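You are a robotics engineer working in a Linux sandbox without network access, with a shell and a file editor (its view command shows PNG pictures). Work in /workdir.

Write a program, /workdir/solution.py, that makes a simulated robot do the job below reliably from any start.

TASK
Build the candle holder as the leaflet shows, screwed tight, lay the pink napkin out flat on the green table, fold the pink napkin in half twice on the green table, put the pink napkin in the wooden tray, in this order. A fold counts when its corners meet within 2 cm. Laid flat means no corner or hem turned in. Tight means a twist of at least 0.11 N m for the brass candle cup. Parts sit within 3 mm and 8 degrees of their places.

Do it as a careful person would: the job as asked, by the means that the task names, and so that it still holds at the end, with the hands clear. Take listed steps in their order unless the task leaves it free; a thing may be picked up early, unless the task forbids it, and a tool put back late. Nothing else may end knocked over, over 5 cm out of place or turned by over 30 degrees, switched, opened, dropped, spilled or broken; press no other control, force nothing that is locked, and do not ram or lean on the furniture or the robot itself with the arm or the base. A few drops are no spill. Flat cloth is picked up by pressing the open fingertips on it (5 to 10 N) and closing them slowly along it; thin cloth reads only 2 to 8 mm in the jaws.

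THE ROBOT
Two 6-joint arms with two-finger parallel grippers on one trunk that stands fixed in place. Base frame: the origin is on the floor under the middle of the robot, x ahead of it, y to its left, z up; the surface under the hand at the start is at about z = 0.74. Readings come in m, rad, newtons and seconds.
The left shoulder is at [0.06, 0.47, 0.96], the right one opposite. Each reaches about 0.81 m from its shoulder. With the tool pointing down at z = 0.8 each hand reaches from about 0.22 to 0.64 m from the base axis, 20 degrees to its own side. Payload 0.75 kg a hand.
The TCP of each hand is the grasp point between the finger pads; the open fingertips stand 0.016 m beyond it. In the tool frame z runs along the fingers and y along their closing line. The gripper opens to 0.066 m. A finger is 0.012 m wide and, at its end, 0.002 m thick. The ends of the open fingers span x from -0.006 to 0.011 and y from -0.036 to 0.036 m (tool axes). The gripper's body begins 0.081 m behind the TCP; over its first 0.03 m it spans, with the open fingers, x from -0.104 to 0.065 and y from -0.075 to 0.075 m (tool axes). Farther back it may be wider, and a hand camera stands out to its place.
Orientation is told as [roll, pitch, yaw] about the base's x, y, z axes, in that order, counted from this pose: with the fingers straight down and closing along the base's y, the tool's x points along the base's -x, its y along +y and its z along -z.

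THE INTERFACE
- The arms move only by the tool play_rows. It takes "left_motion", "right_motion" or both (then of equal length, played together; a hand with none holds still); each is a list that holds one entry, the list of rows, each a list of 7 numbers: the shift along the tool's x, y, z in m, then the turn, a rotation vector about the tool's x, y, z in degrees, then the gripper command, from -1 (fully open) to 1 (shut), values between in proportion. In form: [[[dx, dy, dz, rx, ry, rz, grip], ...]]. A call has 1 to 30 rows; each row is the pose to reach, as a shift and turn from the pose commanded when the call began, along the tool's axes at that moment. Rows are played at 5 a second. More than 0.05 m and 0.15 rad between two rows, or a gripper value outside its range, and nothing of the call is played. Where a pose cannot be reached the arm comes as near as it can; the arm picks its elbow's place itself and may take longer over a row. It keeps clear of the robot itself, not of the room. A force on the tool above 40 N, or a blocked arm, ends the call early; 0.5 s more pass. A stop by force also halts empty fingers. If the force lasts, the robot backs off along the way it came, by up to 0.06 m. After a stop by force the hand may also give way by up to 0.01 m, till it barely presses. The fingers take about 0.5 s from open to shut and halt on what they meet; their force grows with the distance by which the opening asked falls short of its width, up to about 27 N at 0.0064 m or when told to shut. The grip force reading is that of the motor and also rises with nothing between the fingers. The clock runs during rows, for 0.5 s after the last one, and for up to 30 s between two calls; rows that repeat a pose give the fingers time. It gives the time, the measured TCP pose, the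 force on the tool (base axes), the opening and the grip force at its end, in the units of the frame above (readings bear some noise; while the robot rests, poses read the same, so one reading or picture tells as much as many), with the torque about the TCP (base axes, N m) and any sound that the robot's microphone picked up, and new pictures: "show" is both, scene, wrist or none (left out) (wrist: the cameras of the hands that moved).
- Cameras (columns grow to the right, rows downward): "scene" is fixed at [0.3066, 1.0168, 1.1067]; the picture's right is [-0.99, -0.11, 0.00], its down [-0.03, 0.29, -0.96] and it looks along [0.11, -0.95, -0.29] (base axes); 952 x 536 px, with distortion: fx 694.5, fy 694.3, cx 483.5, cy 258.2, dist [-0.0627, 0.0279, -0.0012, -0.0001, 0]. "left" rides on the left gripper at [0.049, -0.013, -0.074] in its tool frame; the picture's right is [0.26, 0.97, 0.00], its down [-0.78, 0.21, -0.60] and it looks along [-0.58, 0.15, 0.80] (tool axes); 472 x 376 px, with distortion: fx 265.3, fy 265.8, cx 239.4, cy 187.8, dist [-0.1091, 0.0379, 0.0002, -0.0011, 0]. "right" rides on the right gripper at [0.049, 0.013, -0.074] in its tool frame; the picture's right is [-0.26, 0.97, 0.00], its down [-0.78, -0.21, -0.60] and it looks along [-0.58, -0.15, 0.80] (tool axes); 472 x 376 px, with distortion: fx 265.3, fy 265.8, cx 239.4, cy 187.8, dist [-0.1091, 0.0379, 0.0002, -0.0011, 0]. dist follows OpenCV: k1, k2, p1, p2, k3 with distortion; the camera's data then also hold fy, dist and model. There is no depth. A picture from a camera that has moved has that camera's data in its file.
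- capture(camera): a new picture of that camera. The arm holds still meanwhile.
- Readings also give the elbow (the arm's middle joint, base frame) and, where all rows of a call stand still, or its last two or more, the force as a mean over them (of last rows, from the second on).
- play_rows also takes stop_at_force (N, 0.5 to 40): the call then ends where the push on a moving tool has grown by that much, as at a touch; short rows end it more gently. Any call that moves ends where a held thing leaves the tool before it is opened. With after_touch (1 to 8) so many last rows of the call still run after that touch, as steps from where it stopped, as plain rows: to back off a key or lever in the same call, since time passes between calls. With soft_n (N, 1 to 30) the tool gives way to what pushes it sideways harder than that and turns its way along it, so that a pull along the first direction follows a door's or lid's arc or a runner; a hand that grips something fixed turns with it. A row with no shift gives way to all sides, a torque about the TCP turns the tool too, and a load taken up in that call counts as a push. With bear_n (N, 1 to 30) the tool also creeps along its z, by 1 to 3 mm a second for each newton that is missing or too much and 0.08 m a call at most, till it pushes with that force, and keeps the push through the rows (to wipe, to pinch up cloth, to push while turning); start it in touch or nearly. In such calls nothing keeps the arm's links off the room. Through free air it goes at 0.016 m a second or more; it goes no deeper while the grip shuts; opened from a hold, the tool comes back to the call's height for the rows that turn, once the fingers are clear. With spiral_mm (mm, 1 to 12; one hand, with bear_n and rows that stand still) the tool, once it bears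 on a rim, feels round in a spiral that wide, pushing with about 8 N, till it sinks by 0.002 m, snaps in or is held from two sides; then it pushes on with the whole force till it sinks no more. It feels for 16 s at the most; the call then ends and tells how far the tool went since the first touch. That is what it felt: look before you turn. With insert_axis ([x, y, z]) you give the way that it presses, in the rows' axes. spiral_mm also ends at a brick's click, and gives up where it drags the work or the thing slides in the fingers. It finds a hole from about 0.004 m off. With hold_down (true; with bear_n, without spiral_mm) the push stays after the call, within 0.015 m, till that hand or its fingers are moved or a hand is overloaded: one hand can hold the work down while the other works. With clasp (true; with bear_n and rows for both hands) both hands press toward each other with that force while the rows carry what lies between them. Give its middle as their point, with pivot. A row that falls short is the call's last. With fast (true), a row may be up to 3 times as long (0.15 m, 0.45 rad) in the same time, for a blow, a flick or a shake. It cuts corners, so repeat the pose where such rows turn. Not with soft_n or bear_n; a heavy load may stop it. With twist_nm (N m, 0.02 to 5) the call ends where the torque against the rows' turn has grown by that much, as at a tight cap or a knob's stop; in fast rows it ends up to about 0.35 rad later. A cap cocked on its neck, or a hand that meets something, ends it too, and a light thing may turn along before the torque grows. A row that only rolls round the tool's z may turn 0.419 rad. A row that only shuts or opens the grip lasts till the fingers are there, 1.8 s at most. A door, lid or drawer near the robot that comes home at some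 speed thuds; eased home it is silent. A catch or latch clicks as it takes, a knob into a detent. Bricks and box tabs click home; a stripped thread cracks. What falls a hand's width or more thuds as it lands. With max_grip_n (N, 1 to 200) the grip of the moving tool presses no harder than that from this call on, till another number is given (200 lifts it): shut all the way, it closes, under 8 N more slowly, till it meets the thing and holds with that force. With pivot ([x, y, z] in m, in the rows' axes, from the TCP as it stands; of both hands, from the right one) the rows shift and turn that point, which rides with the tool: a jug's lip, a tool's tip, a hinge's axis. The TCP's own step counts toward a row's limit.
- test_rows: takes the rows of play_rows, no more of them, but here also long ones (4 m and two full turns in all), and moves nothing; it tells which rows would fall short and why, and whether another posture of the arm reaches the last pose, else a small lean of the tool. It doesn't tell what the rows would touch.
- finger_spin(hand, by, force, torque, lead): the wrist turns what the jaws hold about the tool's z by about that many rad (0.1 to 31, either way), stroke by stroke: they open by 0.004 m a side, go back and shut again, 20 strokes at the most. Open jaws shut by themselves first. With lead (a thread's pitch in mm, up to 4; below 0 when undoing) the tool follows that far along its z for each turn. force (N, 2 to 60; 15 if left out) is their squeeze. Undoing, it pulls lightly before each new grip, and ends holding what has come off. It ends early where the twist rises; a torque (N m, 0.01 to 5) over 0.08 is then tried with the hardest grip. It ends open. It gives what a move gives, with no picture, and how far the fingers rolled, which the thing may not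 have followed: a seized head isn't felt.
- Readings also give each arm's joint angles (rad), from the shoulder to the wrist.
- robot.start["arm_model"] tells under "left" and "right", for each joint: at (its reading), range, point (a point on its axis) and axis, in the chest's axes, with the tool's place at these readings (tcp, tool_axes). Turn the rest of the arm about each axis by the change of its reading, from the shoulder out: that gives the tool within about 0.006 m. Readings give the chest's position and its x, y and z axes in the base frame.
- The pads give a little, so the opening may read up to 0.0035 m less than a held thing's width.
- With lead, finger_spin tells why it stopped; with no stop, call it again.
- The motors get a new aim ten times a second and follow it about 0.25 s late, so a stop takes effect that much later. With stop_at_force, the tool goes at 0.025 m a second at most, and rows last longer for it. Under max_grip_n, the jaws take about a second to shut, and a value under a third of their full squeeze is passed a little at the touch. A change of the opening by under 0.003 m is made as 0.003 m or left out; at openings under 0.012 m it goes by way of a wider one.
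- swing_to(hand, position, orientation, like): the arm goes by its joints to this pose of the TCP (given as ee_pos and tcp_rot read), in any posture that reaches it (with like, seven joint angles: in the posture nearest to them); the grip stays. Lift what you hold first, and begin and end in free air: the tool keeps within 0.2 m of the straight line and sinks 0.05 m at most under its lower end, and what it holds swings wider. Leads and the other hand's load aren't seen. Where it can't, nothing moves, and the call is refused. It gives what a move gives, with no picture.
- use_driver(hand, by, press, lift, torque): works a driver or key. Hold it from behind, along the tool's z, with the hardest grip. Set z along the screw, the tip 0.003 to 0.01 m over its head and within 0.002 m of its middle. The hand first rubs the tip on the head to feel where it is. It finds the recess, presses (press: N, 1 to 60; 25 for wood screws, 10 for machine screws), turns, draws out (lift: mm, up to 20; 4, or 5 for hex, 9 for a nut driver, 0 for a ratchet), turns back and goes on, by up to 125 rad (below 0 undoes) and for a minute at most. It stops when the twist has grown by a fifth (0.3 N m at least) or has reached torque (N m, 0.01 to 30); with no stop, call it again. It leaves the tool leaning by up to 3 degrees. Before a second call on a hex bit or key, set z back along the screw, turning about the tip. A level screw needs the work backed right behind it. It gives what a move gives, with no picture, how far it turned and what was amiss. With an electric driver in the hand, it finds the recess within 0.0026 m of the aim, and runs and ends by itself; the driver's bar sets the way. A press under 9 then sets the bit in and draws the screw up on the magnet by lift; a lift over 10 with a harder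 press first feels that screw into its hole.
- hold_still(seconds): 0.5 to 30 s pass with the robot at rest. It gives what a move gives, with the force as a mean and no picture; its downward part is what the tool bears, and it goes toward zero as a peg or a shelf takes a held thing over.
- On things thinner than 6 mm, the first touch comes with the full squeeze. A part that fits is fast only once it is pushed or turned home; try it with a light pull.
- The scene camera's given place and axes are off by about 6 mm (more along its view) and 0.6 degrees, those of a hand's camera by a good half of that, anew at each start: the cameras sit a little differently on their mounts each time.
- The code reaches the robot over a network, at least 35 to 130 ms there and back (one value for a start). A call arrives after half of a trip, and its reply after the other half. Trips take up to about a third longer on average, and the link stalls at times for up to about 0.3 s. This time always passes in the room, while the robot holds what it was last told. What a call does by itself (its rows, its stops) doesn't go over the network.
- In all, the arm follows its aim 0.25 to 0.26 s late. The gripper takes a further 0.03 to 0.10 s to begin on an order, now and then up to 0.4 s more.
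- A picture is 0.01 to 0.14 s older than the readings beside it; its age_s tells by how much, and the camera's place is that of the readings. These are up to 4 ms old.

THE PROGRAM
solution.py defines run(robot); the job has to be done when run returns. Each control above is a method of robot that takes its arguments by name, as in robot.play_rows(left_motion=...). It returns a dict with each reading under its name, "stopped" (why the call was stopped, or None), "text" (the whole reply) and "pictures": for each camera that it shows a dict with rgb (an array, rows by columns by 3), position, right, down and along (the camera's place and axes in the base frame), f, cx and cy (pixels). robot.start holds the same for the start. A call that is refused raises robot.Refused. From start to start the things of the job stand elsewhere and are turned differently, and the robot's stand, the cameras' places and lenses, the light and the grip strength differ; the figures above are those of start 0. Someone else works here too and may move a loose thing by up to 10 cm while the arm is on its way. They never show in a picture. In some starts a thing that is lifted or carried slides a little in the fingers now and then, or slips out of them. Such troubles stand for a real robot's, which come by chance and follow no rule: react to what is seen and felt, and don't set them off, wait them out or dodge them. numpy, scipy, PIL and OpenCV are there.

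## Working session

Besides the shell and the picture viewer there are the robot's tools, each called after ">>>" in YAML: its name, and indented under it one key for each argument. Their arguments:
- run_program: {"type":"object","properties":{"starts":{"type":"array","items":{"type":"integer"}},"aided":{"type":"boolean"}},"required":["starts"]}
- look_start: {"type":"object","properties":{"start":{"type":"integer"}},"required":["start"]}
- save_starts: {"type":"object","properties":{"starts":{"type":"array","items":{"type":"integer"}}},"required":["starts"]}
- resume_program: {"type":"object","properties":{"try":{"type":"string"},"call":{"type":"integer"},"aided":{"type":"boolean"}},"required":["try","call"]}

Start 0 reads:
t: 0.0
left_ee_pos: [0.2733, 0.0957, 1.0723]
left_tcp_rot: [0.019, 0.01, -0.002]
left_force: [-0.4, 0.6, 0.1]
left_torque: [-0.02, 0.02, -0.01]
left_width: 0.0661
left_grasp_force: 0.1
left_joint angles: [1.052, 0.272, 0.0, 1.168, 0.002, 1.724, 1.049]
left_elbow: [0.128, 0.35, 1.233]
right_ee_pos: [0.2604, -0.1267, 1.0723]
right_tcp_rot: [-0.017, 0.01, 0.005]
right_force: [0.4, 0.4, -1.1]
right_torque: [0.03, -0.01, 0.0]
right_width: 0.0661
right_grasp_force: 0.1
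right_joint angles: [1.042, 0.145, 0.0, 1.346, 0.0, 1.67, 1.037]
right_elbow: [0.112, -0.3821, 1.248]
chest position: [-0.0001, -0.0001, 0.9603]
chest axes: [[1.0, 0.0004, 0.0], [-0.0004, 1.0, 0.0], [0.0, 0.0, 1.0]]
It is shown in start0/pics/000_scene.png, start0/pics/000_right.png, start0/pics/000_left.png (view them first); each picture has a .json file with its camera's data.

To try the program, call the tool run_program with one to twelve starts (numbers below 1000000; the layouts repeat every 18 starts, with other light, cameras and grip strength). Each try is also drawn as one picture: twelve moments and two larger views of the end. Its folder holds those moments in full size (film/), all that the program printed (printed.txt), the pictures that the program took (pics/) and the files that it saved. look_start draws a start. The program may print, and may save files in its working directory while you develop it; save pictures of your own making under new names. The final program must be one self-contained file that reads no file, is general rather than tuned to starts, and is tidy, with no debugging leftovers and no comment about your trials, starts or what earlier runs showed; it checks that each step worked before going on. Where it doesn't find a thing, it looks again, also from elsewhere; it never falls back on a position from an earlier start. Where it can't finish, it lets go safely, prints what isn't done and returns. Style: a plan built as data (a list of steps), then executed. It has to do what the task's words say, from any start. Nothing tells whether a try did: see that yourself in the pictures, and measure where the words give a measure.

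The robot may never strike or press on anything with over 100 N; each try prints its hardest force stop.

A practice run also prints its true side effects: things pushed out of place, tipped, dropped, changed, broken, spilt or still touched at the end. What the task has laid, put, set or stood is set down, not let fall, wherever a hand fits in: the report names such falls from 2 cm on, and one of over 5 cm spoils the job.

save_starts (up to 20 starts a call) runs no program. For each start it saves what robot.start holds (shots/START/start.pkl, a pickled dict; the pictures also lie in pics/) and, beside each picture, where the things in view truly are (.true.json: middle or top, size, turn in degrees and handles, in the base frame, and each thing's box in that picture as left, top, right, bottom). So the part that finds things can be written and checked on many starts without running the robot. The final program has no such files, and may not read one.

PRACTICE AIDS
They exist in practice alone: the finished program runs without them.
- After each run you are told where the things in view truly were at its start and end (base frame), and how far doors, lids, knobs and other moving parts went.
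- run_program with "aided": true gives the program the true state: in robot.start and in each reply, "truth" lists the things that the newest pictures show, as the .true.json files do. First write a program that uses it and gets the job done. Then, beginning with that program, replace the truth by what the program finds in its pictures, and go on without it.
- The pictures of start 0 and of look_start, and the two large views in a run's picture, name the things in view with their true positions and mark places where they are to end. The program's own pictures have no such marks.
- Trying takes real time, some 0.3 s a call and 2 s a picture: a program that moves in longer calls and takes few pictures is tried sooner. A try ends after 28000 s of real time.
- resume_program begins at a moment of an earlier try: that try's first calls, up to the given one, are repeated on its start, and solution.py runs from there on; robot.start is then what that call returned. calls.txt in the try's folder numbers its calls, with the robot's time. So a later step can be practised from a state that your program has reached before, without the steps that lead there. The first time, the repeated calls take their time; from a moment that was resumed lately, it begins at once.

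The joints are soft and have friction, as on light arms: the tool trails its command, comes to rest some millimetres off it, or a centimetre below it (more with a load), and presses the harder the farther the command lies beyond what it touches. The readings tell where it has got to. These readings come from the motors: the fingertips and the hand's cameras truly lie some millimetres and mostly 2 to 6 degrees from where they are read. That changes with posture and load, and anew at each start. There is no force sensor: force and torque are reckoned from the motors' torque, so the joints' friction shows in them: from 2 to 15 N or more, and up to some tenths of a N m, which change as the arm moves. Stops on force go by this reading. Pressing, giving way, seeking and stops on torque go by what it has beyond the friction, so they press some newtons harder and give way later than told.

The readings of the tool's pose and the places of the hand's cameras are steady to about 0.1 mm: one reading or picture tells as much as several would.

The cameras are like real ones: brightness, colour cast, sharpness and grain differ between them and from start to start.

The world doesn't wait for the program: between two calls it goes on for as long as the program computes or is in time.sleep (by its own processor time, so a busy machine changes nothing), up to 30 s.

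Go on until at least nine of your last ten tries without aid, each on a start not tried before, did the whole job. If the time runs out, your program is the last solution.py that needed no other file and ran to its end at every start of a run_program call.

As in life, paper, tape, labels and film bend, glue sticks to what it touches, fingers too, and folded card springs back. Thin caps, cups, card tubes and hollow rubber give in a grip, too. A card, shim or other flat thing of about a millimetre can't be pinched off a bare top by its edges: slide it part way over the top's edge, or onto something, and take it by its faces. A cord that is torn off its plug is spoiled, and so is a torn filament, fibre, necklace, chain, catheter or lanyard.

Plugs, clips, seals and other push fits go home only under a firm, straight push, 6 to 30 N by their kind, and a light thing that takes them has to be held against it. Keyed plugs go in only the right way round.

```bash
cd /workdir; ls -laR . | head -50; nproc; free -g; python3 -c "import numpy, scipy, cv2, PIL; print(numpy.__version__, scipy.__version__, cv2.__version__, PIL.__version__)"; python3 --version
```

```text
.:
total 16
drwxr-xr-x  4 agent agent 4096 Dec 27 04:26 .
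drwxr-xr-x 22 root  root  4096 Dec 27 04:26 ..
drwxr-xr-x  2 agent agent 4096 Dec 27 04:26 pics
drwxr-xr-x  3 agent agent 4096 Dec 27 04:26 start0

./pics:
total 8
drwxr-xr-x 2 agent agent 4096 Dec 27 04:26 .
drwxr-xr-x 4 agent agent 4096 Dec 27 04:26 ..

./start0:
total 12
drwxr-xr-x 3 agent agent 4096 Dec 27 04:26 .
drwxr-xr-x 4 agent agent 4096 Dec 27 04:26 ..
drwxr-xr-x 2 agent agent 4096 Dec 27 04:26 pics

./start0/pics:
total 1012
drwxr-xr-x 2 agent agent   4096 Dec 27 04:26 .
drwxr-xr-x 3 agent agent   4096 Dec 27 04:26 ..
-rw-r--r-- 1 agent agent    276 Jan  1  1970 000_left.json
-rw-r--r-- 1 agent agent 242544 Jan  1  1970 000_left.png
-rw-r--r-- 1 agent agent    279 Jan  1  1970 000_right.json
-rw-r--r-- 1 agent agent 220950 Jan  1  1970 000_right.png
-rw-r--r-- 1 agent agent    278 Jan  1  1970 000_scene.json
-rw-r--r-- 1 agent agent 548615 Jan  1  1970 000_scene.png
2
               total        used        free      shared  buff/cache   available
Mem:               3           0           3           0           0           3
Swap:              0           0           0
2.3.5 1.16.1 4.12.0 12.3.0
Python 3.13.15
```

View /workdir/start0/pics/000_scene.png

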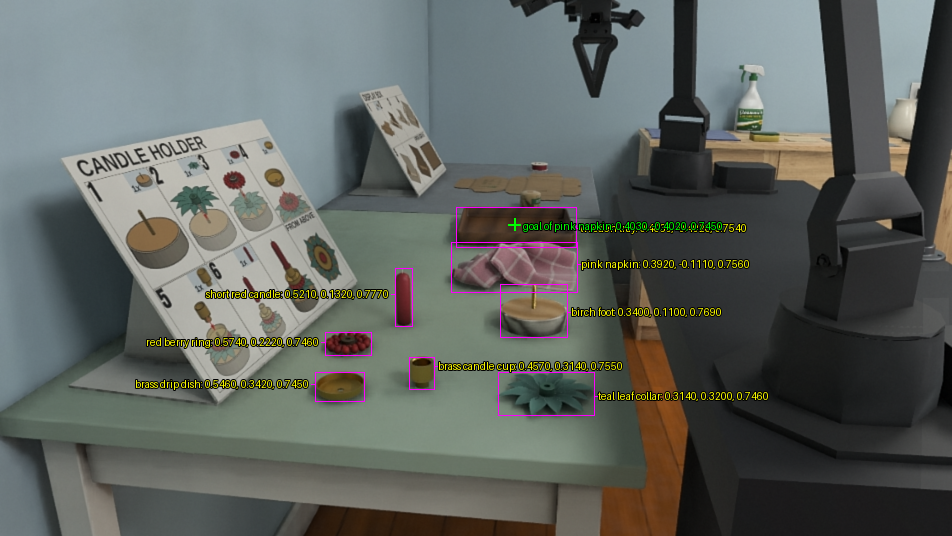

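View /workdir/start0/pics/000_right.png

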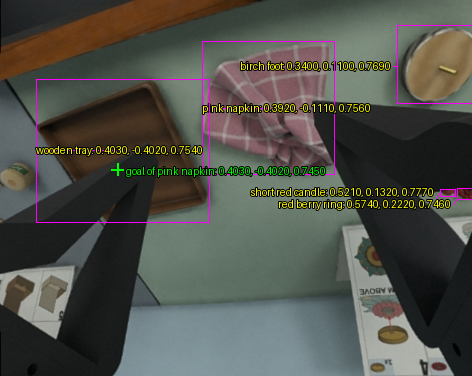

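View /workdir/start0/pics/000_left.png

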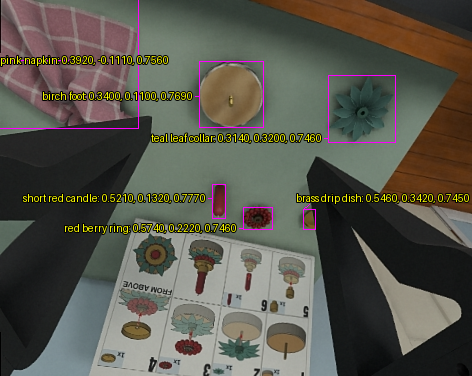

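>>> save_starts:
  starts: [0,1,2,3,4,5,6,7,8,9,10,11,12,13,14,15,16,17]

```text
shots/0: start.pkl, pics/000_scene.true.json, pics/000_right.true.json, pics/000_left.true.json
shots/1: start.pkl, pics/000_scene.true.json, pics/000_right.true.json, pics/000_left.true.json
shots/2: start.pkl, pics/000_scene.true.json, pics/000_right.true.json, pics/000_left.true.json
shots/3: start.pkl, pics/000_scene.true.json, pics/000_right.true.json, pics/000_left.true.json
shots/4: start.pkl, pics/000_scene.true.json, pics/000_right.true.json, pics/000_left.true.json
shots/5: start.pkl, pics/000_scene.true.json, pics/000_right.true.json, pics/000_left.true.json
shots/6: start.pkl, pics/000_scene.true.json, pics/000_right.true.json, pics/000_left.true.json
shots/7: start.pkl, pics/000_scene.true.json, pics/000_right.true.json, pics/000_left.true.json
shots/8: start.pkl, pics/000_scene.true.json, pics/000_right.true.json, pics/000_left.true.json
shots/9: start.pkl, pics/000_scene.true.json, pics/000_right.true.json, pics/000_left.true.json
shots/10: start.pkl, pics/000_scene.true.json, pics/000_right.true.json, pics/000_left.true.json
shots/11: start.pkl, pics/000_scene.true.json, pics/000_right.true.json, pics/000_left.true.json
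shots/12: start.pkl, pics/000_scene.true.json, pics/000_right.true.json, pics/000_left.true.json
shots/13: start.pkl, pics/000_scene.true.json, pics/000_right.true.json, pics/000_left.true.json
shots/14: start.pkl, pics/000_scene.true.json, pics/000_right.true.json, pics/000_left.true.json
shots/15: start.pkl, pics/000_scene.true.json, pics/000_right.true.json, pics/000_left.true.json
shots/16: start.pkl, pics/000_scene.true.json, pics/000_right.true.json, pics/000_left.true.json
shots/17: start.pkl, pics/000_scene.true.json, pics/000_right.true.json, pics/000_left.true.json
```

```bash
cd /workdir; cat start0/pics/*.json; ls -R shots | head -40
```

```text
{"position": [0.2257, 0.0813, 1.1474], "right": [-0.2527, 0.9673, 0.0207], "down": [0.7834, 0.192, 0.5911], "along": [0.5678, 0.1655, -0.8063], "f": 265.3, "cx": 239.4, "cy": 187.8, "fy": 265.8, "dist": [-0.1091, 0.0379, 0.0002, -0.0011, 0], "model": "radial", "age_s": 0.081}{"position": [0.2129, -0.1129, 1.1465], "right": [0.2519, 0.9676, -0.0199], "down": [0.783, -0.1916, 0.5917], "along": [0.5688, -0.1647, -0.8059], "f": 265.3, "cx": 239.4, "cy": 187.8, "fy": 265.8, "dist": [-0.1091, 0.0379, 0.0002, -0.0011, 0], "model": "radial", "age_s": 0.086}{"position": [0.3066, 1.0168, 1.1067], "right": [-0.9935, -0.1138, 0.0], "down": [-0.0334, 0.291, -0.9561], "along": [0.1089, -0.9499, -0.2929], "f": 694.5, "cx": 483.5, "cy": 258.2, "fy": 694.3, "dist": [-0.0627, 0.0279, -0.0012, -0.0001, 0], "model": "radial", "age_s": 0.094}shots:
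0
1
10
11
12
13
14
15
16
17
2
3
4
5
6
7
8
9

shots/0:
pics
start.pkl

shots/0/pics:
000_left.json
000_left.png
000_left.true.json
000_right.json
000_right.png
000_right.true.json
000_scene.json
000_scene.png
000_scene.true.json

shots/1:
pics
start.pkl

shots/1/pics:
```

```bash
cd /workdir; python3 -c "
import pickle, numpy as np, pprint
s=pickle.load(open('shots/0/start.pkl','rb'))
for k,v in s.items():
    if k=='pictures':
        for c,p in v.items():
            print(c,{a:(b if a!='rgb' else b.shape) for a,b in p.items()})
    else:
        print(k, ':', end=' '); pprint.pprint(v, width=160)
"; cat shots/0/pics/000_scene.true.json
```

```text
stopped : None
text : ('t: 0.0\n'
 'left_ee_pos: [0.2733, 0.0957, 1.0723]\n'
 'left_tcp_rot: [0.019, 0.01, -0.002]\n'
 'left_force: [-0.4, 0.6, 0.1]\n'
 'left_torque: [-0.02, 0.02, -0.01]\n'
 'left_width: 0.0661\n'
 'left_grasp_force: 0.1\n'
 'left_joint angles: [1.052, 0.272, 0.0, 1.168, 0.002, 1.724, 1.049]\n'
 'left_elbow: [0.128, 0.35, 1.233]\n'
 'right_ee_pos: [0.2604, -0.1267, 1.0723]\n'
 'right_tcp_rot: [-0.017, 0.01, 0.005]\n'
 'right_force: [0.4, 0.4, -1.1]\n'
 'right_torque: [0.03, -0.01, 0.0]\n'
 'right_width: 0.0661\n'
 'right_grasp_force: 0.1\n'
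 'right_joint angles: [1.042, 0.145, 0.0, 1.346, 0.0, 1.67, 1.037]\n'
 'right_elbow: [0.112, -0.3821, 1.248]\n'
 'chest position: [-0.0001, -0.0001, 0.9603]\n'
 'chest axes: [[1.0, 0.0004, 0.0], [-0.0004, 1.0, 0.0], [0.0, 0.0, 1.0]]')
t : 0.0
left_ee_pos : [0.2733, 0.0957, 1.0723]
left_tcp_rot : [0.019, 0.01, -0.002]
left_force : [-0.4, 0.6, 0.1]
left_torque : [-0.02, 0.02, -0.01]
left_width : 0.0661
left_grasp_force : 0.1
left_joint angles : [1.052, 0.272, 0.0, 1.168, 0.002, 1.724, 1.049]
left_elbow : [0.128, 0.35, 1.233]
right_ee_pos : [0.2604, -0.1267, 1.0723]
right_tcp_rot : [-0.017, 0.01, 0.005]
right_force : [0.4, 0.4, -1.1]
right_torque : [0.03, -0.01, 0.0]
right_width : 0.0661
right_grasp_force : 0.1
right_joint angles : [1.042, 0.145, 0.0, 1.346, 0.0, 1.67, 1.037]
right_elbow : [0.112, -0.3821, 1.248]
chest position : [-0.0001, -0.0001, 0.9603]
chest axes : [[1.0, 0.0004, 0.0], [-0.0004, 1.0, 0.0], [0.0, 0.0, 1.0]]
scene {'position': array([0.3066, 1.0168, 1.1067]), 'right': array([-0.9935, -0.1138,  0.    ]), 'down': array([-0.0334,  0.291 , -0.9561]), 'along': array([ 0.1089, -0.9499, -0.2929]), 'f': 694.5, 'cx': 483.5, 'cy': 258.2, 'fy': 694.3, 'dist': array([-0.0627,  0.0279, -0.0012, -0.0001,  0.    ]), 'model': 'radial', 'age_s': 0.094, 'rgb': (536, 952, 3)}
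right {'position': array([ 0.2129, -0.1129,  1.1465]), 'right': array([ 0.2519,  0.9676, -0.0199]), 'down': array([ 0.783 , -0.1916,  0.5917]), 'along': array([ 0.5688, -0.1647, -0.8059]), 'f': 265.3, 'cx': 239.4, 'cy': 187.8, 'fy': 265.8, 'dist': array([-0.1091,  0.0379,  0.0002, -0.0011,  0.    ]), 'model': 'radial', 'age_s': 0.086, 'rgb': (376, 472, 3)}
left {'position': array([0.2257, 0.0813, 1.1474]), 'right': array([-0.2527,  0.9673,  0.0207]), 'down': array([0.7834, 0.192 , 0.5911]), 'along': array([ 0.5678,  0.1655, -0.8063]), 'f': 265.3, 'cx': 239.4, 'cy': 187.8, 'fy': 265.8, 'dist': array([-0.1091,  0.0379,  0.0002, -0.0011,  0.    ]), 'model': 'radial', 'age_s': 0.081, 'rgb': (376, 472, 3)}
arm_model : {'left': {'at': [1.05208, 0.27192, 0.0, 1.16797, 0.00122, 1.72369, 1.04859],
          'axis': [[0.0, 0.0, -1.0],
                   [0.8685, 0.4958, 0.0],
                   [0.0, 0.0, 0.0],
                   [0.8685, 0.4958, 0.0],
                   [-0.4915, 0.861, -0.1305],
                   [0.8685, 0.4956, -0.0012],
                   [0.0119, -0.0186, 0.9998]],
          'point': [[0.06, 0.47, -0.048],
                    [0.06, 0.47, 0.0],
                    [0.06, 0.47, 0.0],
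                    [0.1284, 0.3502, 0.273],
                    [0.2267, 0.178, 0.2991],
                    [0.2758, 0.0919, 0.3121],
                    [0.2746, 0.0938, 0.2074]],
          'range': [[-3.05433, 3.05433], [-1.81514, 1.22173], [0.0, 0.0], [0.03491, 3.10669], [-3.05433, 3.05433], [-1.8326, 2.19911], [-3.05433, 3.05433]],
          'slides': [False, False, False, False, False, False, False],
          'tcp': [0.2735, 0.0956, 0.1124],
          'tool_axes': [[-0.9999, 0.0028, 0.0112], [0.003, 0.9998, 0.0185], [-0.0111, 0.0186, -0.9998]]},
 'right': {'at': [1.04214, 0.14539, 0.0, 1.346, 0.00087, 1.67063, 1.03673],
           'axis': [[0.0, 0.0, 1.0],
                    [-0.8635, 0.5044, 0.0],
                    [0.0, 0.0, 0.0],
                    [-0.8635, 0.5044, 0.0],
                    [0.5028, 0.8608, 0.0793],
                    [-0.8635, 0.5043, 0.0008],
                    [-0.011, -0.0173, -0.9998]],
           'point': [[0.06, -0.47, -0.0481],
                     [0.06, -0.47, 0.0],
                     [0.06, -0.47, 0.0],
                     [0.1116, -0.3816, 0.2882],
                     [0.2122, -0.2094, 0.3041],
                     [0.2625, -0.1234, 0.312],
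                     [0.2613, -0.1252, 0.2073]],
           'range': [[-3.05433, 3.05433], [-1.81514, 1.22173], [0.0, 0.0], [0.03491, 3.10669], [-3.05433, 3.05433], [-1.8326, 2.19911], [-3.05433, 3.05433]],
           'slides': [False, False, False, False, False, False, False],
           'tcp': [0.2603, -0.1268, 0.1123],
           'tool_axes': [[-0.9999, -0.0046, 0.0103], [-0.0047, 0.9998, -0.0172], [-0.0102, -0.0173, -0.9998]]}}
{"time_s": 0.0, "things": [{"name": "birch foot", "centre": [0.34, 0.11, 0.769], "size": [0.094, 0.094, 0.059], "yaw": 27.0, "tilt": 0, "foot_top_z": [0.74, 0.799], "box": [500, 284, 567, 337]}, {"name": "teal leaf collar", "centre": [0.314, 0.32, 0.746], "size": [0.112, 0.097, 0.012], "yaw": -104.0, "tilt": 0, "foot_top_z": [0.74, 0.752], "box": [498, 372, 594, 415]}, {"name": "red berry ring", "centre": [0.574, 0.222, 0.746], "size": [0.059, 0.059, 0.012], "yaw": -105.0, "tilt": 0, "foot_top_z": [0.74, 0.752], "box": [325, 332, 371, 355]}, {"name": "brass drip dish", "centre": [0.546, 0.342, 0.745], "size": [0.054, 0.054, 0.011], "yaw": 35.0, "tilt": 0, "foot_top_z": [0.74, 0.751], "box": [315, 372, 364, 401]}, {"name": "short red candle", "centre": [0.521, 0.132, 0.777], "size": [0.021, 0.021, 0.075], "yaw": -77.0, "tilt": 0, "foot_top_z": [0.74, 0.815], "box": [395, 268, 412, 326]}, {"name": "brass candle cup", "centre": [0.457, 0.314, 0.755], "size": [0.028, 0.028, 0.03], "yaw": -61.0, "tilt": 0, "foot_top_z": [0.74, 0.77], "box": [409, 357, 434, 389]}, {"name": "pink napkin", "centre": [0.392, -0.111, 0.756], "corners": [[0.285, -0.035, 0.742], [0.297, -0.209, 0.749], [0.382, -0.243, 0.748], [0.473, -0.041, 0.759]], "top_z": 0.804, "own_corners": [[0.423, -0.071, 0.741], [0.474, -0.135, 0.748], [0.366, -0.219, 0.741], [0.285, -0.035, 0.742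]], "lies_open": 0.33, "box": [451, 242, 577, 292]}, {"name": "green table", "top": [0.555, -0.05, 0.74], "size": [0.98, 0.66], "yaw": -90.0}, {"name": "wooden tray", "top": [0.403, -0.402, 0.745], "size": [0.218, 0.218], "yaw": -85.0}, {"name": "wooden tray", "centre": [0.403, -0.402, 0.754], "size": [0.235, 0.235, 0.028], "yaw": -85.0, "tilt": 0, "foot_top_z": [0.74, 0.768], "box": [456, 207, 576, 247]}]}
```

```bash
cd /workdir; mkdir -p v; python3 -c "
from PIL import Image, ImageDraw
for part in range(3):
    W=Image.new('RGB',(952*2,536*3))
    for j in range(6):
        i=part*6+j
        im=Image.open(f'shots/{i}/pics/000_scene.png').convert('RGB')
        ImageDraw.Draw(im).text((5,5),str(i),fill='red',font_size=30)
        W.paste(im,((j%2)*952,(j//2)*536))
    W.save(f'v/scenes{part}.png')
"
```

```text
(no output)
```

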